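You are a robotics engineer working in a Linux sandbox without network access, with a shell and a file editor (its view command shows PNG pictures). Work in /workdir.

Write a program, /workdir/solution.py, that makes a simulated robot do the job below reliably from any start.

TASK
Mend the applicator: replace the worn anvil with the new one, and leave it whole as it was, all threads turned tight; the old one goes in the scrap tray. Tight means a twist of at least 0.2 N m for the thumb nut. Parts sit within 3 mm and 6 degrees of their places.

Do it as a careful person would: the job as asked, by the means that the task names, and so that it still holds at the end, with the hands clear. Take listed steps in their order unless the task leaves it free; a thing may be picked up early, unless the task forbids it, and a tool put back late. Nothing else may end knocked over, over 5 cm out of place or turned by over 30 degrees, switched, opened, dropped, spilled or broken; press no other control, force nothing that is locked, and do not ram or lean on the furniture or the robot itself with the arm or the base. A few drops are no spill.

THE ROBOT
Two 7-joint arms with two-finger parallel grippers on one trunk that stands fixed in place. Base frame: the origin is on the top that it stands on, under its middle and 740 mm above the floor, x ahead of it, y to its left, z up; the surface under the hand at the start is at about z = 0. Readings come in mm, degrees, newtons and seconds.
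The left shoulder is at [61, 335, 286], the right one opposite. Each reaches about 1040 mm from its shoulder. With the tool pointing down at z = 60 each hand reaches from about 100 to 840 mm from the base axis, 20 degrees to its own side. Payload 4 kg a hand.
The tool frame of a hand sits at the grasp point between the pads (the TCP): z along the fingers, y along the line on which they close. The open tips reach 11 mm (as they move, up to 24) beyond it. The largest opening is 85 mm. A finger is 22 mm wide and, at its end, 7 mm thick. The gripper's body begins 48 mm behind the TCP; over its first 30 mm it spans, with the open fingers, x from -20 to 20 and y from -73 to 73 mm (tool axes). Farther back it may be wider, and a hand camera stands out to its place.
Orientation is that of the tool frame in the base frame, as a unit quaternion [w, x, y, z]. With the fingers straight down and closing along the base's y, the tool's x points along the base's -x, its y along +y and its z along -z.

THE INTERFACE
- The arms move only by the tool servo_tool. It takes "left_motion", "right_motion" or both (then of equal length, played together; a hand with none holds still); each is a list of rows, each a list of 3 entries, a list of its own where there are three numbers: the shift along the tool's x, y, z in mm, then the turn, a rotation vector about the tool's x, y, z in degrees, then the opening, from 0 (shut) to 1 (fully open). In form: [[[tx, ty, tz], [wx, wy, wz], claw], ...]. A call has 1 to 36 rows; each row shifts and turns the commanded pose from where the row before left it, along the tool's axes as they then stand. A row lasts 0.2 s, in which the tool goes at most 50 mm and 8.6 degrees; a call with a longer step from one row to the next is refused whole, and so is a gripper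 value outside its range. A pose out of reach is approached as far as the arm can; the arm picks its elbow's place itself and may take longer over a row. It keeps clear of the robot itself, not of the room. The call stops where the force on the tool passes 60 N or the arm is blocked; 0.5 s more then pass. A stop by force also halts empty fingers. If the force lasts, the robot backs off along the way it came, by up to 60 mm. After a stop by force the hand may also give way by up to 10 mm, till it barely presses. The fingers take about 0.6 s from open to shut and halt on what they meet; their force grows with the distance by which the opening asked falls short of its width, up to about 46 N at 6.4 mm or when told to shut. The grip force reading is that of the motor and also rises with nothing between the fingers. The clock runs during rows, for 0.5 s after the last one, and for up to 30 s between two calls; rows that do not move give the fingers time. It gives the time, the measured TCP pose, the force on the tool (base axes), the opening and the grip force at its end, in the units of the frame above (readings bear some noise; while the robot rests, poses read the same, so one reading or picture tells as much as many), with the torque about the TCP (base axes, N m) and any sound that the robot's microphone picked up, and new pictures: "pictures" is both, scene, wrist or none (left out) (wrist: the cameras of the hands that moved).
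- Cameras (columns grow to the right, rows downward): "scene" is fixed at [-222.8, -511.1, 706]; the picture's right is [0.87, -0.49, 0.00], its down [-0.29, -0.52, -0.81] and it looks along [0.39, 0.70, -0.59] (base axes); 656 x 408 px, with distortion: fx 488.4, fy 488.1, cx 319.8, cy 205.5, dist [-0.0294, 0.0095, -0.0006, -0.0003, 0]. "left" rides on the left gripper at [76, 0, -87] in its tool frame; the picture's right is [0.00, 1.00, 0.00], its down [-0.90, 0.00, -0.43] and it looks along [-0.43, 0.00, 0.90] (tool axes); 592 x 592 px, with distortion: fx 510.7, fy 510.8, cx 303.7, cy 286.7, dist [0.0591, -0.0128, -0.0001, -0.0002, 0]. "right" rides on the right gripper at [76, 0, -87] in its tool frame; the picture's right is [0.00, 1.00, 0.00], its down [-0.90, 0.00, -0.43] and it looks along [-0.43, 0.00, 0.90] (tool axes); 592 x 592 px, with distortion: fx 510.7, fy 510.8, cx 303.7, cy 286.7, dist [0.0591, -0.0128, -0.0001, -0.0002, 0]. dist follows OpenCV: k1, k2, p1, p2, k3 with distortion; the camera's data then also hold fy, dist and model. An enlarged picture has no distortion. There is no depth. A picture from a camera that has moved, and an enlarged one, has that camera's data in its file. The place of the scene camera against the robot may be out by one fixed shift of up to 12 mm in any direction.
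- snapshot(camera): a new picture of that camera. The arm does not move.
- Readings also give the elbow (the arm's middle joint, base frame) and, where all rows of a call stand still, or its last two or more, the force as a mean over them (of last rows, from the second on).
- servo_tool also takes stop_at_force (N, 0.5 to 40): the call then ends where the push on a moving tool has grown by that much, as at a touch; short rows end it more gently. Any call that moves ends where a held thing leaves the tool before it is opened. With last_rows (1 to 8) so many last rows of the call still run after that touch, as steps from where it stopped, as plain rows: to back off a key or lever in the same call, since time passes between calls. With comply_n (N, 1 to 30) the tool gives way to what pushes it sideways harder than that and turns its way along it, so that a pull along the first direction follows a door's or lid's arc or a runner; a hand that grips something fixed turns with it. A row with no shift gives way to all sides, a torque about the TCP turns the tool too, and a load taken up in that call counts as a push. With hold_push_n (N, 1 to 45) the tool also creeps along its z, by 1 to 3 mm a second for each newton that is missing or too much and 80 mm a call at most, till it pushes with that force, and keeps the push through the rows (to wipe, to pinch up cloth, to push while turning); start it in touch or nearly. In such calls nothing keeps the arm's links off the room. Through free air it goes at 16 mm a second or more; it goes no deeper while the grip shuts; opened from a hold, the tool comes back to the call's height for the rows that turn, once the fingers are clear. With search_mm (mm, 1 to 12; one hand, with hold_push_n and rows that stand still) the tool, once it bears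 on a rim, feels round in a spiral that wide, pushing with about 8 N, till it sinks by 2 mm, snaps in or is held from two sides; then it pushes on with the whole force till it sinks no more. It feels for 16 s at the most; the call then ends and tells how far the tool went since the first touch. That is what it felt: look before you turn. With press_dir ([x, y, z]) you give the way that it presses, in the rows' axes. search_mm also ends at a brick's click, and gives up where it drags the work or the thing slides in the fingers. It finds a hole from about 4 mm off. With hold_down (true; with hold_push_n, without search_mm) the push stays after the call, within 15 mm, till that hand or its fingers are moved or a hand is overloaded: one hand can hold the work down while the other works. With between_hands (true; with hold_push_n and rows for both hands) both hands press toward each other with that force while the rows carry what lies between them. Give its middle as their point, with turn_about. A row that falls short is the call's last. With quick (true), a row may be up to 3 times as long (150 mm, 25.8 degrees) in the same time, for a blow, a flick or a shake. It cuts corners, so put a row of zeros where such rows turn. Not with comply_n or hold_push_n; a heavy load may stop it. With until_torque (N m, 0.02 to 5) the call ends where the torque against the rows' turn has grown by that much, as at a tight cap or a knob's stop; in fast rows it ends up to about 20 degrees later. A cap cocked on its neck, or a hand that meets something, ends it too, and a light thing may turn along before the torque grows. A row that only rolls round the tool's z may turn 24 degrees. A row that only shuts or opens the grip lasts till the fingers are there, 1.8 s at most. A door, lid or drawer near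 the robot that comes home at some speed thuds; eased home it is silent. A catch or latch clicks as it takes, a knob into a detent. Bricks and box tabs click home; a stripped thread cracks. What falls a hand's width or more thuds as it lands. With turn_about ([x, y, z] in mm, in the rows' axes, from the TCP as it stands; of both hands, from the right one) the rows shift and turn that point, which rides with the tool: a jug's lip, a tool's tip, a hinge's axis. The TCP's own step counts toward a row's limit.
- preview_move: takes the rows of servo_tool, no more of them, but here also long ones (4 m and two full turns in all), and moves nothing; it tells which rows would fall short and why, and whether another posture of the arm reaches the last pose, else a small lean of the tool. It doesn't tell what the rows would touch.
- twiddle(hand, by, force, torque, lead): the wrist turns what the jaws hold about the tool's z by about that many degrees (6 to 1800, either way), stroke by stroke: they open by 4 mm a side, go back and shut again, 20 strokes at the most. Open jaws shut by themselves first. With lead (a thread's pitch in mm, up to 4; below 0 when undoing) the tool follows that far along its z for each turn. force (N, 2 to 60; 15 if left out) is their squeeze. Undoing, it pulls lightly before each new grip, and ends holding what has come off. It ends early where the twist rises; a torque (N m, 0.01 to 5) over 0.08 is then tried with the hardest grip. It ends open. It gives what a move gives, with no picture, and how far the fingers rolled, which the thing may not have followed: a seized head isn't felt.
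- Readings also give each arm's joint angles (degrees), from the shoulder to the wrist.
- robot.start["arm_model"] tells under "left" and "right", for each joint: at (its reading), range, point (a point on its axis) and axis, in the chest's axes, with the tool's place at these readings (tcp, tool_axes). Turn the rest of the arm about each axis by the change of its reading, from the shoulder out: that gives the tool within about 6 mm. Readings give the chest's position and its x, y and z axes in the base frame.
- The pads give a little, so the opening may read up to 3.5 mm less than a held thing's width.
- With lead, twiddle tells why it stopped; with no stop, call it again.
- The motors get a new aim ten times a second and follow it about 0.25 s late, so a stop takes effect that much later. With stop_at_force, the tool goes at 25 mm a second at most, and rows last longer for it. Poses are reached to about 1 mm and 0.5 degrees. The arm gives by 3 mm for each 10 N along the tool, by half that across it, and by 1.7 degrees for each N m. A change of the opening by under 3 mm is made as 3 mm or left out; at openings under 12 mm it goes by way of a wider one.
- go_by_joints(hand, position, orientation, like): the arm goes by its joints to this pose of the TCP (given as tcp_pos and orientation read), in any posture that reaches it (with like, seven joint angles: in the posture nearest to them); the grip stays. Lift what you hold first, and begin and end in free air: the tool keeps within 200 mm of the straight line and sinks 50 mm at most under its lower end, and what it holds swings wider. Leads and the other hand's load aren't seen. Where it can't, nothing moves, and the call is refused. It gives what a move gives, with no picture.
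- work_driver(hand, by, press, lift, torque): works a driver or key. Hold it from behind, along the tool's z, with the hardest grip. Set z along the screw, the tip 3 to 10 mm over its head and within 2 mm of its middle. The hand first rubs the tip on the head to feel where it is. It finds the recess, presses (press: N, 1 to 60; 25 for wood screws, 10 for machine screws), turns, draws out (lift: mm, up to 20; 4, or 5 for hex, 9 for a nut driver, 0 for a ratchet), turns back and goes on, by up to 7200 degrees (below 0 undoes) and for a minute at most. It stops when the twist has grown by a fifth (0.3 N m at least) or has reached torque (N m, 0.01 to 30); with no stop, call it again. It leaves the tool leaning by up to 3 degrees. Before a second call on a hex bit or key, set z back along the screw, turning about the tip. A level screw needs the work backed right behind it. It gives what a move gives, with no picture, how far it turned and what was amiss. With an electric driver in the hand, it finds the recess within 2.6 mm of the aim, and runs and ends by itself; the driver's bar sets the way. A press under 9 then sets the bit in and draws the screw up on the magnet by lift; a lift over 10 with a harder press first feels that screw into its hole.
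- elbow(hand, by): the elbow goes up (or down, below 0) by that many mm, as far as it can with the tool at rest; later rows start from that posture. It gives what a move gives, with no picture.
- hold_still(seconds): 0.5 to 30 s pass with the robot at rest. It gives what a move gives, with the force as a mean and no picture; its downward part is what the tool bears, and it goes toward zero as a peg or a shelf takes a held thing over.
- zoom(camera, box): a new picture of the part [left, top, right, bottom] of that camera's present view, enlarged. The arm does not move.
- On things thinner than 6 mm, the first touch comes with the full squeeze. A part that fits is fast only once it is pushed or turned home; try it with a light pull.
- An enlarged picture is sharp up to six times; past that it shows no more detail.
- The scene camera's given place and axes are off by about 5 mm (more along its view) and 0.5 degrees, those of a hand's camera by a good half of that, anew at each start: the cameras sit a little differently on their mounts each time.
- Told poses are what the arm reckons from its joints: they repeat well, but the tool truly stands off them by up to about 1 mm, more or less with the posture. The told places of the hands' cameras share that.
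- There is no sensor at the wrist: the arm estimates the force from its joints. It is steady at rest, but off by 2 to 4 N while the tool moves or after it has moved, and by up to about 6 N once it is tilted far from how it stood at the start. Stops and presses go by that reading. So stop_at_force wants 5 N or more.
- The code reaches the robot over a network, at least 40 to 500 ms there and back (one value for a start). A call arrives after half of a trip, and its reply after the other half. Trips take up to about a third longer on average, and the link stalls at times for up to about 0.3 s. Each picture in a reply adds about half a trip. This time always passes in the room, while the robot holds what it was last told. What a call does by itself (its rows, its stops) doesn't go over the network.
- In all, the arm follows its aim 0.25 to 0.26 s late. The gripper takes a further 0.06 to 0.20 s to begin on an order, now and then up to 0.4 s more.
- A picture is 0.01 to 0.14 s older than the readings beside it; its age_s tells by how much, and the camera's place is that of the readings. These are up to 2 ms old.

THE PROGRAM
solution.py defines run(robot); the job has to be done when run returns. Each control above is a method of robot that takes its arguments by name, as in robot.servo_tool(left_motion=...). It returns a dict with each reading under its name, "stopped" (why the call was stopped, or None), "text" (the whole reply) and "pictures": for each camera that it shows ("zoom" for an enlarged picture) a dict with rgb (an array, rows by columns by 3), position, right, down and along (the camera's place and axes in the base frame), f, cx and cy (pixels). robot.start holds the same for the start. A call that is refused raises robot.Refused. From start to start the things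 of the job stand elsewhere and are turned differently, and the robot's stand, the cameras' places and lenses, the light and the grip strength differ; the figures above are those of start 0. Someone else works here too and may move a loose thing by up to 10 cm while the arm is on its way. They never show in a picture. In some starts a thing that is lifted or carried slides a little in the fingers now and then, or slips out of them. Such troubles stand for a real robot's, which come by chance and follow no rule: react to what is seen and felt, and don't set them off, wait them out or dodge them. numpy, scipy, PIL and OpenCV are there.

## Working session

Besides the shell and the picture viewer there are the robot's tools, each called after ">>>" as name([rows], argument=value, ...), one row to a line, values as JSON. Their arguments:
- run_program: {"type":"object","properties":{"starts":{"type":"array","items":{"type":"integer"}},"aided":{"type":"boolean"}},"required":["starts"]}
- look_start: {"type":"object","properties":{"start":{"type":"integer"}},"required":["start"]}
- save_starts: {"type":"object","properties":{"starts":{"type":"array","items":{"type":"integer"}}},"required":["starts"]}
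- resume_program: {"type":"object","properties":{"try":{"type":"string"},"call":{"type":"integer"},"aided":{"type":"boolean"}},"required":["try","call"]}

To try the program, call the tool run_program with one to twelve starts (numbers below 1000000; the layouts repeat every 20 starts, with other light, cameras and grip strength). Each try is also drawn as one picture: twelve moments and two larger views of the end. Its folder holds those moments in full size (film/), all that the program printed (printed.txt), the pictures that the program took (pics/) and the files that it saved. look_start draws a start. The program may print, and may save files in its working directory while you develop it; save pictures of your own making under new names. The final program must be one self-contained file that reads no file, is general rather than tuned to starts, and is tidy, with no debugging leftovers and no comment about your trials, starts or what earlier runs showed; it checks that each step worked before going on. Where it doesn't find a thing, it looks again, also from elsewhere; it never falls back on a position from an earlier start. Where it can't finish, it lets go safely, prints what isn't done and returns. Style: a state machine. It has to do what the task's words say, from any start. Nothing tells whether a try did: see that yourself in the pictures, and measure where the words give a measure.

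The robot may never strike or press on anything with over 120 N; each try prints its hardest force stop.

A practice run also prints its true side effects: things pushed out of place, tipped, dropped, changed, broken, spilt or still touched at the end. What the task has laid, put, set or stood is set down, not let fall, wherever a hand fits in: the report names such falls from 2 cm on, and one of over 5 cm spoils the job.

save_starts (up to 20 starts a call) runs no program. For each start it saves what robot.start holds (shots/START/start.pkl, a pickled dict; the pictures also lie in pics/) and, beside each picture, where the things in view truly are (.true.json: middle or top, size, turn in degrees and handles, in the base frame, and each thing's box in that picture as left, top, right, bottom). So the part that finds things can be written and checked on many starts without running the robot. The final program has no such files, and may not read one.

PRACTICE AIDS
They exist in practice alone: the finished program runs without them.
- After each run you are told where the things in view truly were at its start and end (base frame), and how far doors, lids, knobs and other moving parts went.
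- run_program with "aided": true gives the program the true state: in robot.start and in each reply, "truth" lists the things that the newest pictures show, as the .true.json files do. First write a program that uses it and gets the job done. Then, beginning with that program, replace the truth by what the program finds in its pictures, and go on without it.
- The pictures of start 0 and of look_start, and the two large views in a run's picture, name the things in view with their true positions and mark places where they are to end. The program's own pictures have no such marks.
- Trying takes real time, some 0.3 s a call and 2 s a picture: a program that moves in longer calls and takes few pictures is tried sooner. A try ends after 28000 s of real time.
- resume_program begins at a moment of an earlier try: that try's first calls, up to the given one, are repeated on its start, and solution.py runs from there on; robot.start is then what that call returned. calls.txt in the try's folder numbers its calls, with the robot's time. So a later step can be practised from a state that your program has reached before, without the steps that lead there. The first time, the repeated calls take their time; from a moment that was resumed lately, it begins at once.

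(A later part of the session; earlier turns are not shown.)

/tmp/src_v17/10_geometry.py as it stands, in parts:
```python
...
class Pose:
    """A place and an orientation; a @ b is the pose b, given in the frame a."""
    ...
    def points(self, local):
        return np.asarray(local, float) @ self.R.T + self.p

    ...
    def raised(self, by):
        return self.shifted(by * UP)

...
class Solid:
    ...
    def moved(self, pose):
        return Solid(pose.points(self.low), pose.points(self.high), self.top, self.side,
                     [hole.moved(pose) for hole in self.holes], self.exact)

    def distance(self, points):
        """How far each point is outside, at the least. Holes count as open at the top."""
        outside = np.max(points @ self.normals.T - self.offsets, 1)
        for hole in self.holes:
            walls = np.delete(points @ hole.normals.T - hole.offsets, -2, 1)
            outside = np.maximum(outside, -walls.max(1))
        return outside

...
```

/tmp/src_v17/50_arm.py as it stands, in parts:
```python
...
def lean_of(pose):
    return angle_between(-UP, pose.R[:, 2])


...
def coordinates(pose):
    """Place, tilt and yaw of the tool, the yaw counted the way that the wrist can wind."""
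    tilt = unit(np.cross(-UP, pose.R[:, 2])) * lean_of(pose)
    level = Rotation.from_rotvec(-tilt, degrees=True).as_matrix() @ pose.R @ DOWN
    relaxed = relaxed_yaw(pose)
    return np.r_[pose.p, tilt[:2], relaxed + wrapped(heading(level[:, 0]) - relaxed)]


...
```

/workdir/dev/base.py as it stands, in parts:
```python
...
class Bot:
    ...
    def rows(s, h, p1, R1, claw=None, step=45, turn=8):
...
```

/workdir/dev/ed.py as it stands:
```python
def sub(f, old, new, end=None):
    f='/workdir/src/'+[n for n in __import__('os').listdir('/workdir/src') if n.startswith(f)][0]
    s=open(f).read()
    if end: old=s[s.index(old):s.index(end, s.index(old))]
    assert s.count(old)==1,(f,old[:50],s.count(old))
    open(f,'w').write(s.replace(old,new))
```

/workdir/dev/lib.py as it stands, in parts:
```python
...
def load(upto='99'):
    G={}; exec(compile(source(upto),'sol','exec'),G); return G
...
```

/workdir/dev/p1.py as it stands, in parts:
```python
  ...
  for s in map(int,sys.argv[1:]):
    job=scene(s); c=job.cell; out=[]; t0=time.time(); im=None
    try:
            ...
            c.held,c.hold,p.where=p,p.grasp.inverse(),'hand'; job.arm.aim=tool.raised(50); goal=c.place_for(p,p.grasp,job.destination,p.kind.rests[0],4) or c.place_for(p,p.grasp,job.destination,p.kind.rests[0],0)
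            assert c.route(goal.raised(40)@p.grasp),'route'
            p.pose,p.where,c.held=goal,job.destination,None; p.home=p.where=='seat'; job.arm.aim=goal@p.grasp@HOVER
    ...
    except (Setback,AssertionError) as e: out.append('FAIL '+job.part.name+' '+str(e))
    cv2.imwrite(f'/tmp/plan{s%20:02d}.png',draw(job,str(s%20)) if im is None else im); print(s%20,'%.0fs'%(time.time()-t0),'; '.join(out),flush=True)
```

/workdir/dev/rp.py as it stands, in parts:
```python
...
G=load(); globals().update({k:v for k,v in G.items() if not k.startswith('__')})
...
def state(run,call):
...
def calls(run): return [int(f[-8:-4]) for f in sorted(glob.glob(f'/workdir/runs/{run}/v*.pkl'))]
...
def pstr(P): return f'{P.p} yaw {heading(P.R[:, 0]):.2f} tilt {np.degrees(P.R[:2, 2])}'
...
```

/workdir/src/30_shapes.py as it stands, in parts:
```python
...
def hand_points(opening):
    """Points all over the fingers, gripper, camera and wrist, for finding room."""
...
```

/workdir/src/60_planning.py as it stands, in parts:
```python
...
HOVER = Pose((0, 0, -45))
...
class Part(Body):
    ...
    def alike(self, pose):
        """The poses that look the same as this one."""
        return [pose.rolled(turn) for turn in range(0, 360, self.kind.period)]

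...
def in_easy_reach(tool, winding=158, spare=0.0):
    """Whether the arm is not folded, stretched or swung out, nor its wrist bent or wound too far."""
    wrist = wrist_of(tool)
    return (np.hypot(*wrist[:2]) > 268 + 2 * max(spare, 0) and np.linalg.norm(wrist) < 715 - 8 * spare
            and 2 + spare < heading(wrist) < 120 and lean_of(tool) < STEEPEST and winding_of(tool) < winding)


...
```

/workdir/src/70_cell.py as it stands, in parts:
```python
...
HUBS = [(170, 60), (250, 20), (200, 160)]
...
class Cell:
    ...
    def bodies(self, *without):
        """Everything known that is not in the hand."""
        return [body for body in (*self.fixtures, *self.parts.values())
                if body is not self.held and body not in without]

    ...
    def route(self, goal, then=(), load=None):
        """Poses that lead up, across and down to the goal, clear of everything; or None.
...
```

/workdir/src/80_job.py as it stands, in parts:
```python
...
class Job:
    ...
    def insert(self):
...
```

```bash
cd /workdir; grep -n "blocked" runs/022_start69/log.txt | head -3 | cut -c1-330; n=$(grep -n "blocked" runs/022_start69/log.txt | head -1 | cut -d: -f1); sed -n "$((n-22)),$((n+8))p" runs/022_start69/log.txt | grep -v "fit\|agree\|zoom" | sed -E 's/ +/ /g' | cut -c1-230; echo; grep -h -B3 "REFUSED" runs/022_start68/log.txt runs/022_start78/log.txt | sed -E 's/ +/ /g' | cut -c1-250 | head -12
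```

```text
163:  #105 t218 servo20  [ 352.3 -143.9  117.4   25.7   -5.4 -192.8] F [-0.4  1.8 -4.2] Tz 0.00 w 18.0 49.1 j [-29  30 -53 135   3  12 -33] e [ 237 -436  653] stopped in row 17 (right hand): the arm was blocked (upper arm on something outside); the commanded pose is now the measured one
165:!! SETBACK carry stopped in row 17 (right hand): the arm was blocked (upper arm on something outside); the commanded pose is now the measured one
170:  #107 t221 servo3 {'stop_at_force': 15} [ 349.3 -142.3  123.8   25.7   -5.4 -192.1] F [-1.2  3.3 -5.3] Tz -0.05 w 18.0 48.9 j [-30  29 -54 135   3  13 -33] e [ 229 -436  656] stopped in row 3 (right hand): the arm was blocked (upper arm on something outside); the commanded pose is now the measured one
 TRUE [378.0, -246.0, 36.0] -139.0 83 mine [ 378.1 -246. 35.8]
== plan ram -> bench (call 90, real 519)
 TRUE [378.0, -246.0, 36.0] -139.0 83 mine [ 378.1 -246. 35.8]
== approach ram -> bench (call 94, real 570)
 TRUE [378.0, -246.0, 36.0] -139.0 83 mine [ 378.1 -246. 35.8]
 #96 t203 servo22 [ 314.1 -227. 62.7 -47.5 -36.8 -135.5] F [-3.4 0.1 -1.8] Tz 0.50 w 38.4 0.1 j [ 68 55 -8 128 58 64 -90] e [194 -13 528] 
== take ram -> bench (call 97, real 583)
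 TRUE [378.0, -246.0, 36.0] -139.0 83 mine [ 377.8 -245.6 36.5]
 #98 t205 servo3 [ 322.4 -240.7 55.7 -46.9 -37.9 -133.8] F [-3.1 2.7 -1.2] Tz 0.17 w 38.4 0.1 j [ 67 56 -7 130 62 62 -92] e [200 -9 519] 
 #99 t207 servo6 {'stop_at_force': 12} [ 338.2 -259.7 41.2 -46.9 -37.9 -133.8] F [-2.9 2.4 0.8] Tz 0.09 w 38.4 0.0 j [ 65 59 -4 132 68 59 -96] e [215 -4 502] 
== lift ram -> bench (call 99, real 590)
 TRUE [378.0, -246.0, 36.0] -139.0 83 mine [ 377.8 -245.6 36.5]
 #100 t209 servo1 [ 338.1 -259.6 41.4 -46.9 -37.9 -134. ] F [-2.8 1.6 0.9] Tz 0.19 w 18.0 48.9 j [ 65 59 -4 132 68 59 -96] e [215 -4 502] 
 #101 t212 servo10 {'stop_at_force': 15} [ 313.1 -228.9 63.7 -46.9 -37.9 -133.7] F [-1.7 0.3 -4.9] Tz 0.18 w 18.0 49.5 j [ 69 55 -8 129 59 64 -90] e [190 -11 528] 
== carry ram -> bench (call 102, real 602)
 TRUE [353.0, -216.0, 58.0] -139.0 83 mine [ 352.6 -215.7 58.4]
 #105 t218 servo20 [ 352.3 -143.9 117.4 25.7 -5.4 -192.8] F [-0.4 1.8 -4.2] Tz 0.00 w 18.0 49.1 j [-29 30 -53 135 3 12 -33] e [ 237 -436 653] stopped in row 17 (right hand): the arm was blocked (upper arm on something outside); th
 TEXT the right upper arm leant on something, up to 78 N | hardest press of base, trunk or arm so far: 58 N | stops so far: 1
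!! SETBACK carry stopped in row 17 (right hand): the arm was blocked (upper arm on something outside); the commanded pose is now the measured one
== recover ram -> bench (call 105, real 612)
 TRUE [353.0, -216.0, 58.0] -139.0 83 mine [ 352.6 -215.7 58.4]
 #106 t219 servo1 [ 350.9 -143.5 118.4 25.7 -5.4 -192.7] F [-2.9 2. -7.6] Tz -0.10 w 18.0 49.1 j [-29 30 -53 135 3 12 -33] e [ 236 -436 653] 
 TEXT the right upper arm leant on something, up to 43 N | hardest press of base, trunk or arm so far: 58 N | stops so far: 1
 #107 t221 servo3 {'stop_at_force': 15} [ 349.3 -142.3 123.8 25.7 -5.4 -192.1] F [-1.2 3.3 -5.3] Tz -0.05 w 18.0 48.9 j [-30 29 -54 135 3 13 -33] e [ 229 -436 656] stopped in row 3 (right hand): the arm was blocked (upper arm on s
 TEXT the right upper arm leant on something, up to 41 N | hardest press of base, trunk or arm so far: 58 N | stops so far: 2

 fit NUT sup 0.68 moved [-0.65, -0.08, 0.53] [0.02, 0.59, -0.18] -> [ 530.7 -250.1 45.7] yaw -87.73 tilt [15. 55.3]
== carry far nut -> bench (call 230, real 1538)
 TRUE [533.0, -240.0, 45.0] -106.0 90 mine [ 533.6 -239.4 45.9]
 #233 servo_tool REFUSED row 7 steps farther than a row can; nothing moved
--
 #235 t484 servo9 {'stop_at_force': 15} [ 538.4 -223.3 99.5 -43.3 11.9 -105.3] F [0.4 0.4 0. ] Tz -0.27 w 25.6 39.2 j [28 60 -5 64 33 92 33] e [ 384 -162 495] 
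== carry far nut -> bench (call 235, real 1551)
 TRUE [533.0, -240.0, 45.0] -106.0 90 mine [ 533.6 -239.4 45.9]
 #238 servo_tool REFUSED row 6 steps farther than a row can; nothing moved
--
 #240 t487 servo1 {'stop_at_force': 15} [ 538.4 -223.4 99. -43.3 11.9 -105.3] F [ 0.4 0.3 -0.1] Tz -0.27 w 25.6 38.9 j [28 60 -5 64 33 92 33] e [ 384 -162 495] 
== carry far nut -> bench (call 240, real 1560)
```

```bash
cd /workdir; grep -h "blocked" runs/0*/log.txt | grep "#" | sed -E 's/ +/ /g; s/F \[[^]]*\] Tz [^ ]* w [^ ]* [^ ]*//; s/stopped in row//' | cut -c1-230 | awk '!s[$4 $5 $6]++' | head -20; python -c "
import pickle,glob
d=pickle.load(open(glob.glob('/workdir/shots/*/start.pkl')[0],'rb'))
for j in d['arm_model']['right'].get('joints',[]): print(j)
print({k:v for k,v in d['arm_model']['right'].items() if k!='joints'})"
```

```text
 #181 t381 servo2 {'stop_at_force': 30} [ 168.2 246.3 112.7 -3.1 0.9 -102.5]  j [ 72 51 -16 66 13 68 -10] e [168 -23 553]  2 (right hand): the arm was blocked; the commanded pose is now the measured one
 #165 t186 servo14 [ 214.1 -335.4 185.7 0. -0.1 -143.3]  j [ 55 -20 42 143 16 53 12] e [ -12 -447 684]  10 (right hand): the arm was blocked (upper arm on something outside); the commanded pose is now the measured one
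 #378 t477 servo16 [ 106.6 -194.6 291. -0.4 0. -71.6]  j [ 57 -23 -8 126 -3 77 45] e [ -25 -469 674]  13 (right hand): the arm was blocked (upper arm on something outside); the commanded pose is now the measured one
 #181 t395 servo26 [ 165.5 236.2 134.7 -8.7 3.6 -102.2]  j [ 66 55 -30 58 22 82 -14] e [205 -18 529]  4 (right hand): the arm was blocked; the commanded pose is now the measured one
 #186 t399 servo26 [ 166.1 226.1 148.2 -16.8 7. -102.4]  j [ 68 61 -31 45 20 97 -11] e [204 5 495]  5 (right hand): the arm was blocked; the commanded pose is now the measured one
 #105 t218 servo20 [ 352.3 -143.9 117.4 25.7 -5.4 -192.8]  j [-29 30 -53 135 3 12 -33] e [ 237 -436 653]  17 (right hand): the arm was blocked (upper arm on something outside); the commanded pose is now the measured one
 #107 t221 servo3 {'stop_at_force': 15} [ 349.3 -142.3 123.8 25.7 -5.4 -192.1]  j [-30 29 -54 135 3 13 -33] e [ 229 -436 656]  3 (right hand): the arm was blocked (upper arm on something outside); the commanded pose is now the mea
 #114 t228 servo6 [ 344.7 -136.6 131. 26. -4.8 -190.8]  j [-31 28 -56 135 2 15 -32] e [ 224 -437 658]  3 (right hand): the arm was blocked (upper arm on something outside); the commanded pose is now the measured one
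 #119 t233 servo6 [ 344.8 -138. 129.9 25.9 -4.5 -191.3]  j [-30 28 -56 135 2 15 -32] e [ 225 -437 658]  3 (right hand): the arm was blocked (upper arm on something outside); the commanded pose is now the measured one
 #124 t237 servo6 [ 344.4 -137.3 132. 26. -4.9 -191.2]  j [-31 28 -57 135 2 15 -32] e [ 222 -437 659]  3 (right hand): the arm was blocked (upper arm on something outside); the commanded pose is now the measured one
{'at': [45.8, 33.71, 5.9, 49.69, -3.29, 96.69, 138.8], 'range': [[-175.0, 175.0], [-126.0, 126.0], [-175.0, 175.0], [2.0, 145.0], [-175.0, 175.0], [-117.0, 117.0], [-175.0, 175.0]], 'point': [[60.0, -330.0, -128.3], [63.9, -333.7, 0.0], [149.8, -254.5, 175.0], [227.1, -166.0, 349.7], [378.5, -24.6, 373.7], [457.4, 44.9, 386.1], [457.4, 45.1, 218.7]], 'axis': [[0.0, 0.0, 1.0], [-0.7169, 0.6972, 0.0], [-0.3869, -0.3979, -0.8318], [-0.6535, 0.7548, -0.0571], [-0.7464, -0.6551, -0.1172], [-0.6596, 0.7516, -0.0001], [-0.0006, -0.0004, 1.0]], 'slides': [False, False, False, False, False, False, False], 'tcp': [457.5, 45.2, 76.6], 'tool_axes': [[-1.0, -0.0012, -0.0006], [-0.0012, 1.0, 0.0004], [0.0006, 0.0004, -1.0]]}
```

```bash
cd /workdir; for r in 66 71; do n=$(grep -n "is not where it was$" runs/022_start$r/log.txt | tail -1 | cut -d: -f1); sed -n "$((n-12)),$((n))p" runs/022_start$r/log.txt | sed -E 's/ +/ /g' | cut -c1-200; echo; done; r=76; n=$(grep -n "not to be seen in the hand" runs/022_start$r/log.txt | tail -1 | cut -d: -f1); sed -n "$((n-24)),$((n+32))p" runs/022_start$r/log.txt | sed -E 's/ +/ /g; s/ j \[.*\] e \[[^]]*\]//' | cut -c1-170
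```

```text
 fit RAM sup 0.22 moved [-6.8, 1.61, -1.57] [0.26, 0.8, 6.28] -> [ 360.6 -124.4 62.8] yaw 18.43 tilt [ 16.1 -36.8]
 fit RAM sup 0.26 moved [2.21, 1.6, -0.66] [2.8, -13.64, 1.46] -> [ 326.2 -151.4 64. ] yaw -110.45 tilt [ 36.8 -27.5]
== choose ram -> bench (call 317, real 1612)
 TRUE [364.0, -157.0, 17.0] -134.0 84 mine [ 363.3 -156.3 17.4]
== plan ram -> bench (call 317, real 1612)
 TRUE [364.0, -157.0, 17.0] -134.0 84 mine [ 363.3 -156.3 17.4]
== approach ram -> bench (call 319, real 1660)
 TRUE [364.0, -157.0, 17.0] -134.0 84 mine [ 363.3 -156.3 17.4]
 #321 t680 servo22 [ 436.9 -194.1 68. 20.3 37.3 -186. ] F [-0.1 0.1 0.4] Tz 0.05 w 37.4 0.1 j [ 12 56 15 82 -30 86 9] e [ 403 -264 521] 
 #322 zoom [113, 158, 442, 488]
 fit RAM sup 0.42 moved [-1.43, 0.57, -0.28] [-0.01, -0.0, -0.36] -> [ 312.4 -165.6 13.2] yaw -103.35 tilt [ 55.5 -13.2]
 agree 0.30
!! SETBACK approach the ram is not where it was

 agree 0.47
 fit NEW_ANVIL sup 0.31 moved [-1.36, 0.05, -7.43] [-7.0, -14.22, 6.56] -> [ -1.7 120. 10.5] yaw 93.85 tilt [56.6 4.5]
== choose new anvil -> bench (call 351, real 1996)
 TRUE [22.0, 122.0, 7.0] 5.0 94 mine [ 20.2 121.2 6.3]
== plan new anvil -> bench (call 351, real 1996)
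 TRUE [22.0, 122.0, 7.0] 5.0 94 mine [ 20.2 121.2 6.3]
== approach new anvil -> bench (call 354, real 2029)
 TRUE [22.0, 122.0, 7.0] 5.0 94 mine [ 20.2 121.2 6.3]
 #356 t721 servo26 [ 28.6 121.5 73.8 -0.7 2.5 5.7] F [ 1.1 -2.1 0.3] Tz 0.10 w 30.0 0.0 j [ 74 40 -27 102 22 43 74] e [138 -71 608] 
 #357 zoom [191, 172, 416, 397]
 fit NEW_ANVIL sup 0.49 moved [0.65, 0.33, -0.39] [-0.0, 0.01, -0.45] -> [ -0.6 119.6 6.9] yaw -174.47 tilt [57. 5.1]
 agree 0.21
!! SETBACK approach the new anvil is not where it was

 #296 zoom [184, 164, 411, 391]
 fit WORN_ANVIL sup 0.72 moved [0.51, 0.49, 0.21] [-0.0, 0.0, -0.0] -> [ 169.9 -156.8 6.4] yaw -150.05 tilt [0. 0.]
 agree 0.94
== choose worn anvil -> tray (call 296, real 1592)
 TRUE [171.0, -157.0, 28.0] 30.0 0 mine [ 169.9 -156.8 27.9]
== plan new anvil -> seat (call 296, real 1592)
 TRUE [128.0, -3.0, 22.0] 99.0 0 mine [127.3 -2.7 20.8]
== approach new anvil -> bench (call 298, real 1594)
 TRUE [128.0, -3.0, 22.0] 99.0 0 mine [127.3 -2.7 20.8]
 #300 t544 servo8 [ 128.4 -2.9 88.2 0.4 -0.1 -171.7] F [0.5 0.5 1.1] Tz 0.00 w 29.9 0.0 
 #301 zoom [184, 174, 412, 402]
 fit NEW_ANVIL sup 0.51 moved [-0.89, -0.16, 0.02] [0.01, 0.02, 1.06] -> [126.4 -2.9 -0.7] yaw 99.45 tilt [ 0. -0.]
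 agree 0.76
== take new anvil -> bench (call 301, real 1599)
 TRUE [128.0, -3.0, 22.0] 99.0 0 mine [126.4 -2.9 20.8]
 #302 t546 servo3 [ 127.4 -3.6 71. -0.1 0.2 -170.7] F [1.2 0.6 2.1] Tz 0.00 w 29.9 0.3 
 #303 t548 servo6 {'stop_at_force': 12} [ 127.2 -3. 43.3 -0. 0.3 -170.7] F [ 1.3 -0.2 1.7] Tz -0.07 w 29.9 0.0 
== lift new anvil -> bench (call 303, real 1605)
 TRUE [128.0, -3.0, 22.0] 99.0 0 mine [126.4 -2.9 20.8]
 #304 t549 servo1 [ 127.3 -3. 43.2 -0. 0.3 -170.7] F [1.3 0. 1.6] Tz -0.07 w 11.9 46.6 
 #305 t551 servo10 {'stop_at_force': 15} [ 127.4 -3.5 88.1 -0. 0.3 -170.7] F [ 1.3 0.8 -0.3] Tz -0.09 w 11.9 47.5 
 #306 zoom [146, 216, 446, 516]
 fit NEW_ANVIL sup 0.22 moved [0.61, -0.01, 0.38] [-0.03, 0.32, 0.17] -> [127.2 -2.9 43.5] yaw 99.13 tilt [-0. 0.]
 fit NEW_ANVIL sup 0.26 moved [-5.28, 0.17, 5.67] [0.19, 7.17, -3.21] -> [123.9 -3.5 38.4] yaw 102.51 tilt [-6.7 -1.5]
!! SETBACK lift the new anvil is not to be seen in the hand
== recover new anvil -> bench (call 306, real 1615)
 TRUE [130.0, -3.0, 48.0] 99.0 1 mine [126.6 -3. 65.4]
 #307 t552 servo1 [ 127.3 -3.7 87.7 -0. 0.3 -170.7] F [ 1.2 0.8 -0.3] Tz -0.09 w 11.9 46.5 
 #308 t554 servo3 {'stop_at_force': 15} [ 127.1 -3.5 99.2 -0. 0.3 -170.7] F [ 1.1 1.3 -1.5] Tz -0.07 w 11.9 46.5 
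== carry new anvil -> bench (call 308, real 1620)
 TRUE [130.0, -3.0, 48.0] 99.0 1 mine [126.6 -3. 65.4]
 #311 t558 servo20 [ 405.9 -240.1 70.3 -0.2 -0.6 -270. ] F [-0.1 0.3 0.6] Tz 0.01 w 11.9 47.3 
== set_down new anvil -> bench (call 311, real 1633)
 TRUE [130.0, -3.0, 48.0] 99.0 1 mine [126.6 -3. 65.4]
 #312 zoom [146, 216, 446, 516]
 fit NEW_ANVIL sup 0.22 moved [0.72, 0.08, 0.33] [0.01, 0.32, 0.23] -> [ 405.9 -240.4 26.1] yaw -0.19 tilt [-0.5 0.6]
 fit NEW_ANVIL sup 0.32 moved [-6.74, -0.37, 8.93] [-0.05, -1.06, -1.59] -> [ 406.4 -232.4 17.4] yaw 1.63 tilt [-0.5 -0.8]
 #313 t560 servo2 [ 405.4 -240.6 70.5 0.2 0.1 -269.9] F [ 0.2 -0.3 0.2] Tz -0.05 w 11.9 46.8 
 #314 t561 servo7 {'stop_at_force': 8} [ 405.7 -240.7 61.5 0.2 0.1 -269.9] F [0. 0.2 0.5] Tz 0.10 w 11.9 46.5 stopped in row 4 (right hand): the force on the tool changed
 #315 t562 servo5 {'stop_at_force': 8} [ 405.7 -240.6 61.5 0.4 0.1 -269.8] F [0.3 0.3 1.3] Tz 0.07 w 11.9 46.8 stopped in row 2 (right hand): the force on the tool change
!! SETBACK set_down the new anvil met something above the bench
== recover new anvil -> bench (call 315, real 1644)
 TRUE [407.0, -243.0, 30.0] 0.0 2 mine [ 405.8 -239.4 47.9]
 #316 t563 servo1 [ 405.7 -240.6 61.5 0.4 0.1 -269.8] F [0.5 0.6 0.9] Tz 0.07 w 11.9 46.6 
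 #317 t565 servo8 {'stop_at_force': 15} [ 405. -240.5 99.3 0.2 0.1 -269.8] F [ 0.2 1. -0.5] Tz 0.00 w 11.9 46.4 
== carry new anvil -> bench (call 317, real 1651)
 TRUE [407.0, -243.0, 30.0] 0.0 2 mine [ 405.7 -240.4 39. ]
 #320 t567 servo7 [ 343.7 -285.9 69. -0. 0.2 -269.9] F [-0.9 0.6 2.1] Tz 0.16 w 11.9 47.0 
== set_down new anvil -> bench (call 320, real 1657)
 TRUE [407.0, -243.0, 30.0] 0.0 2 mine [ 405.7 -240.4 39. ]
 #321 zoom [146, 215, 446, 515]
 fit NEW_ANVIL sup 0.24 moved [0.65, -0.34, 0.26] [0.08, 0.38, -0.56] -> [ 343.6 -285.7 24.6] yaw 0.61 tilt [0.1 0.4]
 fit NEW_ANVIL sup 0.29 moved [-3.65, -0.2, 3.88] [-0.02, -2.66, -0.51] -> [ 343.4 -280.2 21. ] yaw 0.56 tilt [ 0.3 -2.6]
 #322 t568 servo2 [ 346. -285.4 69. -0. 0.2 -269.9] F [-1.2 0.6 1.9] Tz 0.06 w 11.9 47.2 
 #323 t570 servo6 {'stop_at_force': 8} [ 346.7 -285.9 61.4 -0. 0.2 -269.9] F [-0.7 1.1 2.6] Tz 0.02 w 11.9 46.9 stopped in row 4 (right hand): the force on the tool chang
 #324 t571 servo5 {'stop_at_force': 8} [ 346.6 -285.7 61.4 -0. 0.2 -269.9] F [-1.4 1.5 2.8] Tz -0.07 w 11.9 46.9 stopped in row 2 (right hand): the force on the tool chan
!! SETBACK set_down the new anvil met something above the bench
```

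```bash
cd /workdir/dev; export OMP_NUM_THREADS=1; python rp.py 022_start66 322r 022_start71 357r 022_start76 306r 022_start63 $(ls ../runs/022_start63/v*.pkl | tail -1 | sed -E 's/.*v0*([0-9]+).pkl/\1/')r
```

```text
(no output)
```

View /workdir/pics/m.png

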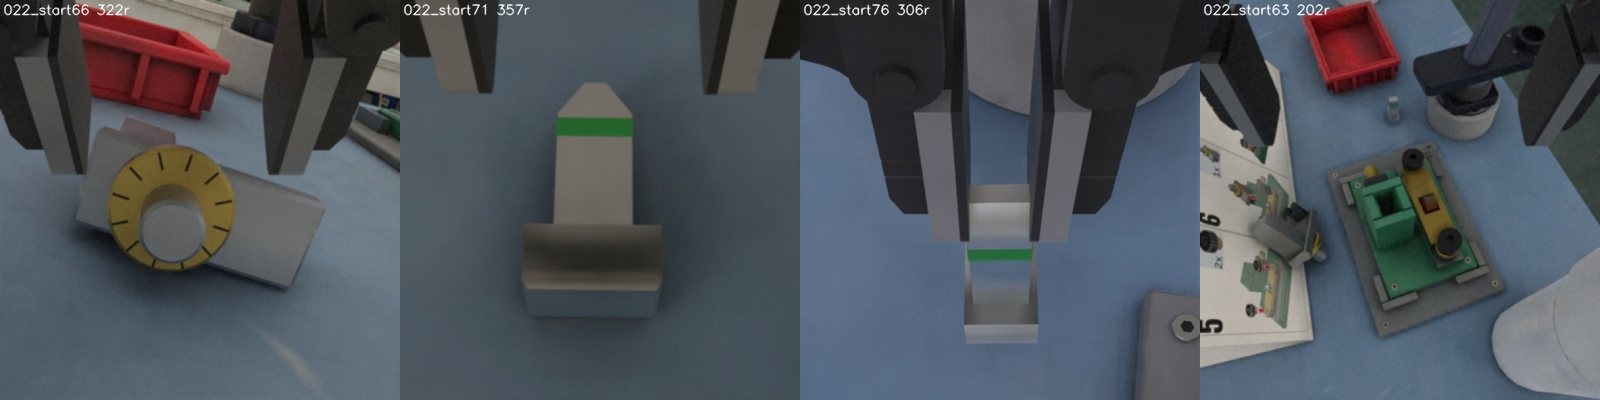

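```bash
cd /workdir/dev; export OMP_NUM_THREADS=1; cat > g2.py <<'E'
"""why do pinches fail: python g2.py run [call]"""
import sys; sys.path.insert(0,'/workdir/dev')
from rp import *
def why(c,part,n=10):
    kind=part.kind; names={id(v):k for k,v in G.items() if isinstance(v,Shape)}; bodies=c.bodies(part); rows=[]
    for pose in part.alike(part.pose):
        for g in kind.pinches:
            t=pose@g
            if lean_of(t)>62: continue
            path=[t@Pose(HOVER.p*s) for s in (0,.33,.67,1)]; path+= [path[-1].raised(r) for r in (25,50)]
            pts=np.vstack([p.points(hand_points(getattr(g,'opening',None) or kind.opening)) for p in path])
            d={names.get(id(b.shape),'trunk'):round(min(s.moved(b.pose).distance(pts).min() for s in b.shape.solids),1) for b in bodies}; d['bench']=round(pts[:,2].min()+4,1)
            rows.append((min(d.values())-10*(not in_easy_reach(t)),np.round(coordinates(t)).astype(int), in_easy_reach(t), {k:float(v) for k,v in d.items() if v<4}))
    for r in sorted(rows,key=lambda r:-r[0])[:n]: print('  ',*r[1:])
if __name__=='__main__':
  for run in sys.argv[1:]:
    c=state(run,9999); part=c.parts[c.d['part']]; print(run,c.d['state'],part.name,pstr(part.pose)); why(c,part,6)
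E
python g2.py 022_start60 022_start64 022_start62; python rp.py 022_start60 $(ls ../runs/022_start60/v*.pkl | tail -1 | sed -E 's/.*v0*([0-9]+).pkl/\1/')r 022_start64 $(ls ../runs/022_start64/v*.pkl | tail -1 | sed -E 's/.*v0*([0-9]+).pkl/\1/')r 022_start62 $(ls ../runs/022_start62/v*.pkl | tail -1 | sed -E 's/.*v0*([0-9]+).pkl/\1/')r 022_start73 $(ls ../runs/022_start73/v*.pkl | tail -1 | sed -E 's/.*v0*([0-9]+).pkl/\1/')r
```

```text
022_start60 plan guide [ 425.97 -213.46   -0.26] yaw -61.76 tilt [ 0.   -0.01]
   [ 462 -194   29    0    0 -332] False {}
   [ 390 -233   29    0    0 -152] True {'RAM': -1.5}
   [ 390 -233   25    0    0 -152] True {'RAM': -2.4}
   [ 396 -230   28   -7   13 -152] True {'LEAFLET': 0.4, 'RAM': -2.6}
   [ 438 -207   28    7  -13 -152] True {'RAM': -2.9}
   [ 456 -197   28    7  -13 -332] False {}
022_start64 plan ram [319.12 -26.36  13.55] yaw -47.57 tilt [-42.14 -38.51]
   [ 258  -84   34   31   33 -320] True {'TRAY': 0.4, 'bench': 1.0}
   [ 258  -84   34   31   33 -140] True {'TRAY': 0.4, 'bench': 1.0}
   [ 250  -74   40   -3    4 -138] True {'TRAY': 0.4}
   [ 254  -87   34   41   20 -326] True {'TRAY': 0.1, 'bench': 0.9}
   [ 254  -87   34   41   20 -146] True {'TRAY': 0.1, 'bench': 0.9}
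   [ 256  -81   37   19   24 -139] True {'TRAY': -0.0}
022_start62 plan keeper [185.39 184.33  55.56] yaw -36.28 tilt [-57.24  -2.51]
```

View /workdir/pics/m.png

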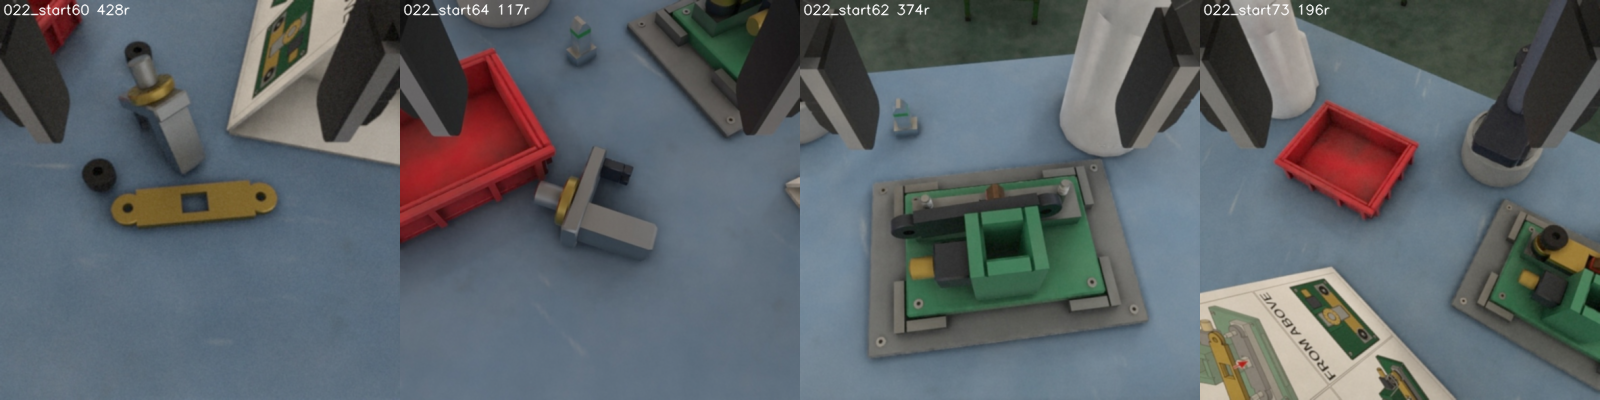

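```bash
cd /workdir; for r in 73 63; do grep -B3 -A3 "DROP" runs/022_start$r/log.txt | sed -E 's/ +/ /g; s/ j \[.*\] e \[[^]]*\]//' | cut -c1-150 | tail -8; grep "TRUE" runs/022_start$r/log.txt | tail -1; done; cd dev; python - <<'E'
from rp import *
for run in ('022_start73','022_start63'):
    c=state(run,9999); print([ (pstr(b.pose)) for b in c.fixtures[1:3]])
    for n in calls(run)[-14:]:
        d=pickle.load(open(f'/workdir/runs/{run}/v{n:04d}.pkl','rb')); print(n,[(t['centre'],t['yaw'],t['tilt']) for t in d['truth'] if t['name']=='applicator ram' and 'centre' in t],end='; ')
    print()
E
ls ../runs/022_start73/film | head -20
```

```text
 TRUE [147.0, 150.0, 151.0] 0.0 0 mine [147.4 149.2 150.9]
 #69 t109 servo16 [ 489.3 -161. 375.5 -27.2 -7.4 -159. ] F [ 2.5 -1. 0. ] Tz -0.14 w 28.0 0.0 
 #70 t111 servo1 [ 489.5 -162.3 375.2 -27.3 -7.5 -158.8] F [3.1 0.1 1.2] Tz -0.23 w 0.0 37.6 
!! DROP ram at row 13 of 25
!! SETBACK carry dropped on purpose
== recover ram -> bench (call 70, real 300)
 TRUE [147.0, 150.0, 151.0] 0.0 0 mine [147.4 149.2 150.9]
   TRUE [415.0, -109.0, 241.0] -15.0 64 mine [ 493.1 -179.8  323.3]
 #72 t137 servo19 [ 250.6 20.4 375.3 -25.9 -0.2 -164.9] F [ 0.5 -2.5 -0.3] Tz -0.08 w 28.5 0.1 
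 TEXT heard: thud
 #73 t138 servo1 [ 250.6 20.4 375.2 -25.9 -0.2 -164.9] F [ 0.5 -2.7 -0.4] Tz -0.07 w 0.0 29.8 
!! DROP ram at row 16 of 36
!! SETBACK carry dropped on purpose
== recover ram -> bench (call 73, real 401)
 TRUE [146.0, 150.0, 152.0] 0.0 0 mine [146.8 148.9 151. ]
   TRUE [275.0, 121.0, 36.0] -89.0 137 mine [246.9   5.  324.1]
['[299.5   87.55  -0.  ] yaw -13.85 tilt [0. 0.]', '[140.83 149.73   0.52] yaw 0.28 tilt [-0.03 -0.03]']
155 [([415.0, -109.0, 241.0], -105.0, 64)]; 160 [([415.0, -109.0, 241.0], -105.0, 64)]; 163 [([415.0, -109.0, 241.0], -105.0, 64)]; 166 [([415.0, -109.0, 241.0], -105.0, 64)]; 169 [([415.0, -109.0, 241.0], -105.0, 64)]; 172 [([415.0, -109.0, 241.0], -105.0, 64)]; 175 [([415.0, -109.0, 241.0], -105.0, 64)]; 178 [([415.0, -109.0, 241.0], -105.0, 64)]; 181 [([415.0, -109.0, 241.0], -105.0, 64)]; 184 [([415.0, -109.0, 241.0], -105.0, 64)]; 187 [([415.0, -109.0, 241.0], -105.0, 64)]; 190 [([415.0, -109.0, 241.0], -105.0, 64)]; 193 [([415.0, -109.0, 241.0], -105.0, 64)]; 196 [([415.0, -109.0, 241.0], -105.0, 64)]; 
['[254.85  27.79  -0.  ] yaw -6.33 tilt [0. 0.]', '[140.42 149.52  -0.05] yaw 0.16 tilt [-0.04 -0.08]']
158 [([275.0, 121.0, 36.0], -179.0, 137)]; 161 [([275.0, 121.0, 36.0], -179.0, 137)]; 166 [([275.0, 121.0, 36.0], -179.0, 137)]; 169 [([275.0, 121.0, 36.0], -179.0, 137)]; 172 [([275.0, 121.0, 36.0], -179.0, 137)]; 176 [([275.0, 121.0, 36.0], -179.0, 137)]; 179 [([275.0, 121.0, 36.0], -179.0, 137)]; 182 [([275.0, 121.0, 36.0], -179.0, 137)]; 187 [([275.0, 121.0, 36.0], -179.0, 137)]; 190 [([275.0, 121.0, 36.0], -179.0, 137)]; 193 [([275.0, 121.0, 36.0], -179.0, 137)]; 196 [([275.0, 121.0, 36.0], -179.0, 137)]; 199 [([275.0, 121.0, 36.0], -179.0, 137)]; 202 [([275.0, 121.0, 36.0], -179.0, 137)]; 
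00_0s.png
01_19s.png
02_42s.png
03_63s.png
04_84s.png
05_109s.png
06_137s.png
07_198s.png
08_236s.png
09_310s.png
10_367s.png
11_437s.png
```

```bash
cd /workdir/dev; export OMP_NUM_THREADS=1; python - <<'E'
s=open('p1.py').read()
s=s.replace("assert c.route(goal.raised(40)@p.grasp),'route'","r=c.route(goal.raised(40)@p.grasp); assert r,'route'; lv.append(int(max(q.points(c.hold.points(p.shape.outline))[:,2].min() for q in r)))")
s=s.replace("out=[]; t0","out=[]; lv=[]; t0").replace("'; '.join(out),flush","lv,'; '.join(out),flush")
open('p1.py','w').write(s)
E
(python p1.py 20 21 22 23 24 25 26 27 28 29 > /tmp/a.txt &  python p1.py 30 31 32 33 34 35 36 37 38 39 > /tmp/b.txt; wait); cat /tmp/a.txt /tmp/b.txt | cut -c1-170; python - <<'E'
import cv2,numpy as np
ims=[cv2.imread(f'/tmp/plan{k:02d}.png') for k in range(20)]
cv2.imwrite('/workdir/pics/m.png',np.vstack([np.hstack(ims[k:k+5]) for k in range(0,20,5)]))
E
```

```text
0 4s [120, 108, 108, 119, 119, 120, 120, 119, 119, 120, 98, 120] wor>tray lean15 y-0>-180; new>seat lean15 y-158>-0
1 4s [120, 108, 108, 119, 119, 120, 120, 119, 119, 120, 98, 120] wor>tray lean15 y-0>-180; new>seat lean0 y-112>-0
2 4s [120, 108, 108, 119, 119, 120, 120, 119, 119, 120, 98, 120] wor>tray lean15 y-0>-180; new>seat lean0 y-180>-0
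3 4s [220, 108, 120, 119, 119, 120, 120, 119, 119, 120, 98, 220] wor>tray lean15 y0>-120; new>seat lean0 y-194>-0
4 4s [120, 108, 108, 119, 119, 120, 120, 119, 119, 120, 98, 120] wor>tray lean15 y-0>-180; new>seat lean0 y-172>-0
5 4s [120, 108, 120, 119, 119, 120, 120, 119, 119, 120, 98, 120] wor>tray lean15 y-0>-180; new>seat lean15 y21>-0
6 5s [120, 108, 120, 165, 119, 120, 80, 120, 119, 165, 120, 98, 120] wor>tray lean15 y0>-120; new>bench lean0 y-163>-255; new>seat lean0 y-165>-0
7 5s [120, 108, 120, 165, 119, 120, 120, 119, 165, 120, 98, 120] wor>tray lean22 y-0>-120; new>seat lean0 y-199>0
8 2s [120, 120, 165, 119, 119, 120, 80, 119, 119, 165, 120, 120] wor>tray lean15 y-0>-180; new>seat lean0 y14>-0
9 3s [120, 108, 108, 119, 119, 120, 120, 119, 119, 120, 98, 120] wor>tray lean15 y-0>-180; new>seat lean0 y-133>-0
10 4s [120, 108, 120, 290, 290, 120, 80, 290, 290, 120, 98, 120] wor>tray lean15 y0>-120; new>seat lean0 y-131>-0
11 4s [165, 220, 165, 119, 119, 120, 80, 119, 119, 165, 220, 165] wor>tray lean15 y0>-135; new>seat lean0 y-159>0
12 4s [120, 108, 108, 119, 119, 120, 120, 119, 119, 120, 98, 120] wor>tray lean15 y-0>-180; new>seat lean0 y-159>-0
13 4s [220, 220, 120, 119, 119, 120, 120, 119, 119, 120, 220, 220] wor>tray lean15 y0>-120; new>seat lean0 y-197>-0
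14 2s [120, 108, 108, 119] FAIL keeper no grasp of the keeper has room
15 3s [120, 108, 108, 119, 119, 120, 80, 119, 119, 120, 98, 120] wor>tray lean15 y0>-135; new>seat lean0 y9>0
16 3s [120, 108, 108, 119, 119, 120, 80, 120, 119, 119, 120, 98, 120] wor>tray lean15 y0>-135; new>bench lean0 y-171>-240; new>seat lean0 y-150>0
17 3s [220, 120, 120, 119, 119, 120, 120, 119, 119, 120, 120, 220] wor>tray lean15 y0>-120; new>seat lean22 y46>-180
18 3s [120, 108, 108, 119, 119, 120, 120, 119, 119, 120, 98, 120] wor>tray lean15 y-0>-180; new>seat lean0 y-102>-0
19 3s [165, 165, 220, 119, 119, 120, 80, 119, 119, 220, 165, 165] wor>tray lean15 y-0>-180; new>seat lean0 y14>-0
```

View /workdir/pics/m.png

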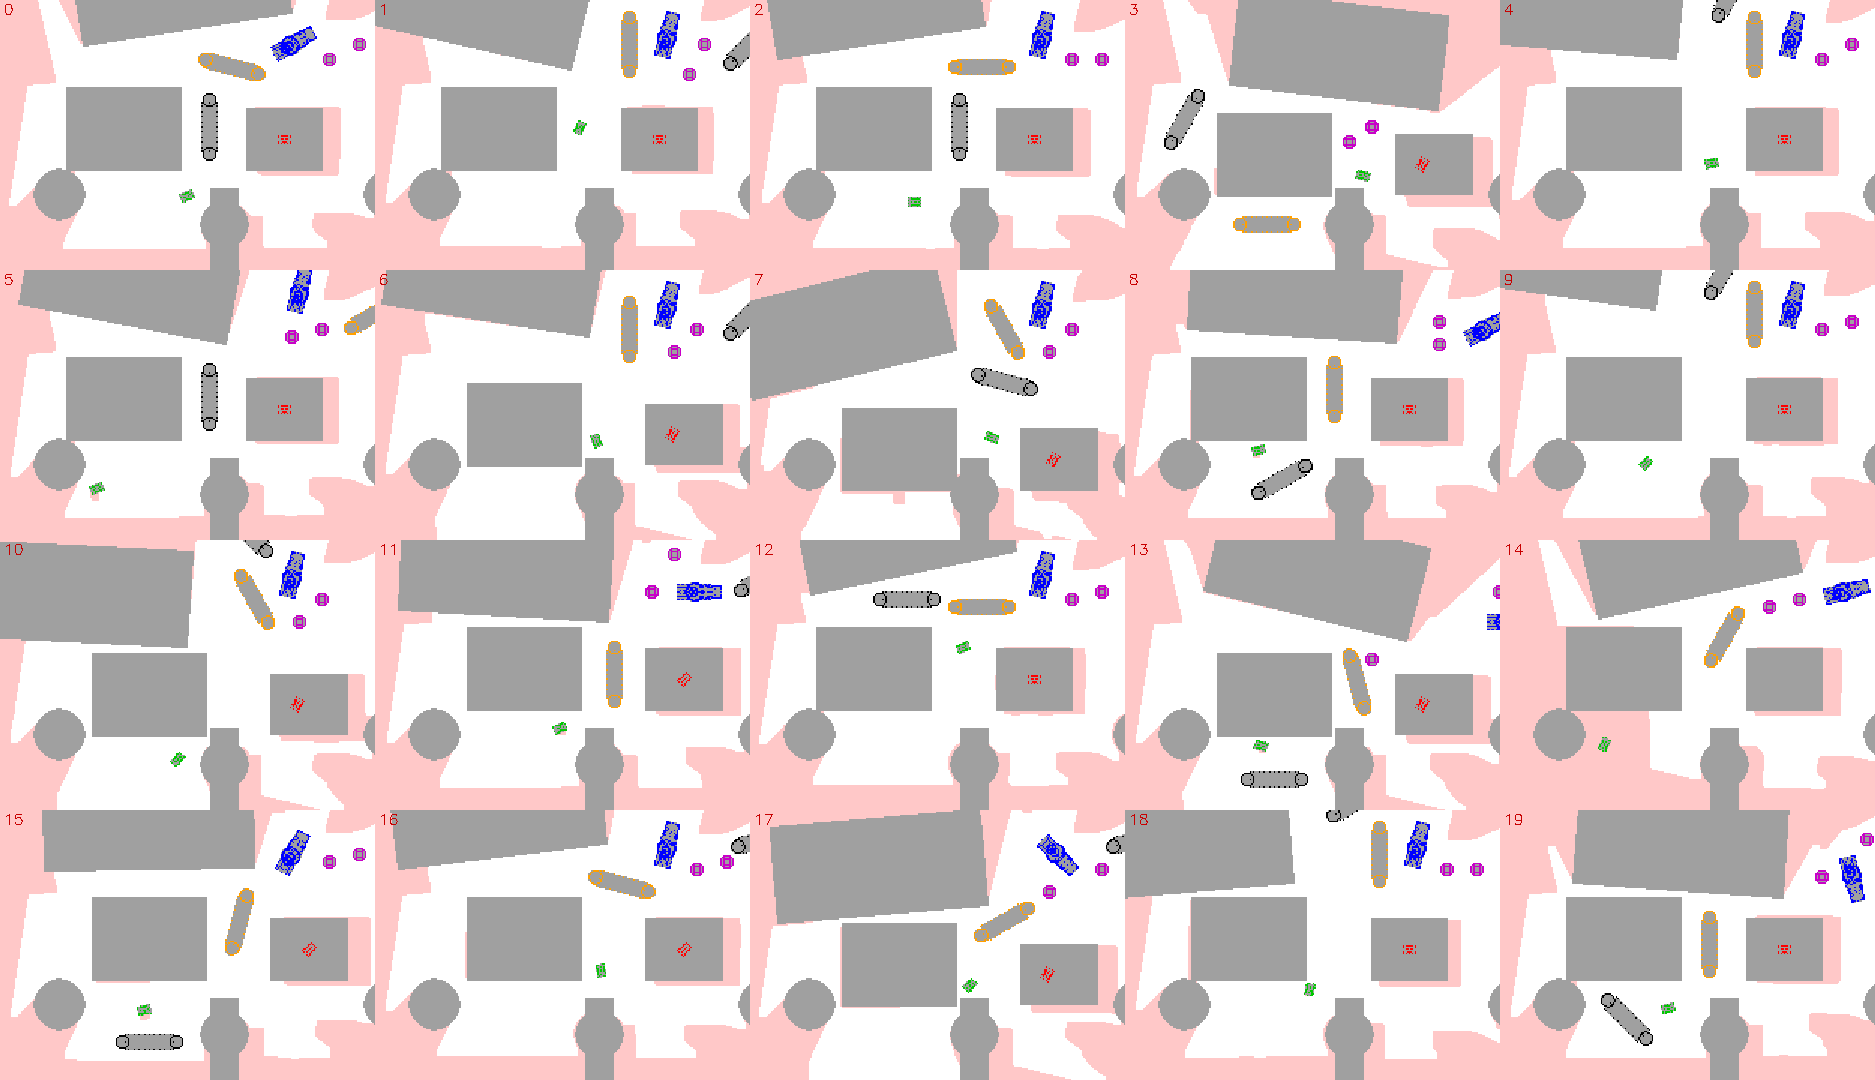

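```bash
cd /workdir/dev; export OMP_NUM_THREADS=1; cp -r ../src /tmp/src_v18; python - <<'E'
from ed import sub
sub('70','HUBS = [(170, 60), (250, 20), (200, 160)]','''HUBS = [(170, 60), (250, 20), (200, 160), (230, -120), (255, -200), (215, -165)]
LANES = [(80, 10), (120, 10), (120, 0), (165, 10), (165, 0), (220, 10), (220, 0), (290, 10), (290, 0)]''')
sub('70','for spare, level, hub in itertools.product((10, 0), (80, 120, 165, 220, 290), (None, *HUBS)):','for (level, spare), hub in itertools.product(LANES, (None, *HUBS)):')
E
(python p1.py 23 26 27 28 30  > /tmp/a.txt &  python p1.py 31 33 37 39 > /tmp/b.txt; wait); cat /tmp/a.txt /tmp/b.txt | cut -c1-100
```

```text
3 5s [165, 108, 120, 119, 119, 120, 120, 119, 119, 120, 98, 165] wor>tray lean15 y0>-120; new>seat l
6 4s [120, 108, 120, 119, 119, 120, 80, 120, 119, 119, 120, 98, 120] wor>tray lean15 y0>-120; new>be
7 4s [120, 108, 120, 119, 119, 120, 120, 119, 119, 120, 98, 120] wor>tray lean22 y-0>-120; new>seat 
8 3s [120, 120, 120, 119, 119, 120, 80, 119, 119, 120, 120, 120] wor>tray lean15 y-0>-180; new>seat 
10 3s [120, 108, 120, 119, 119, 120, 80, 119, 119, 120, 98, 120] wor>tray lean15 y0>-120; new>seat l
11 5s [120, 120, 120, 119, 119, 120, 80, 119, 119, 120, 120, 120] wor>tray lean15 y0>-135; new>seat 
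13 6s [165, 165, 120, 119, 119, 120, 120, 119, 119, 120, 165, 165] wor>tray lean15 y0>-120; new>seat
17 5s [120, 108, 120, 119, 119, 120, 120, 119, 119, 120, 98, 120] wor>tray lean15 y0>-120; new>seat 
19 5s [120, 108, 120, 119, 119, 120, 80, 119, 119, 120, 120, 120] wor>tray lean15 y-0>-180; new>seat
```

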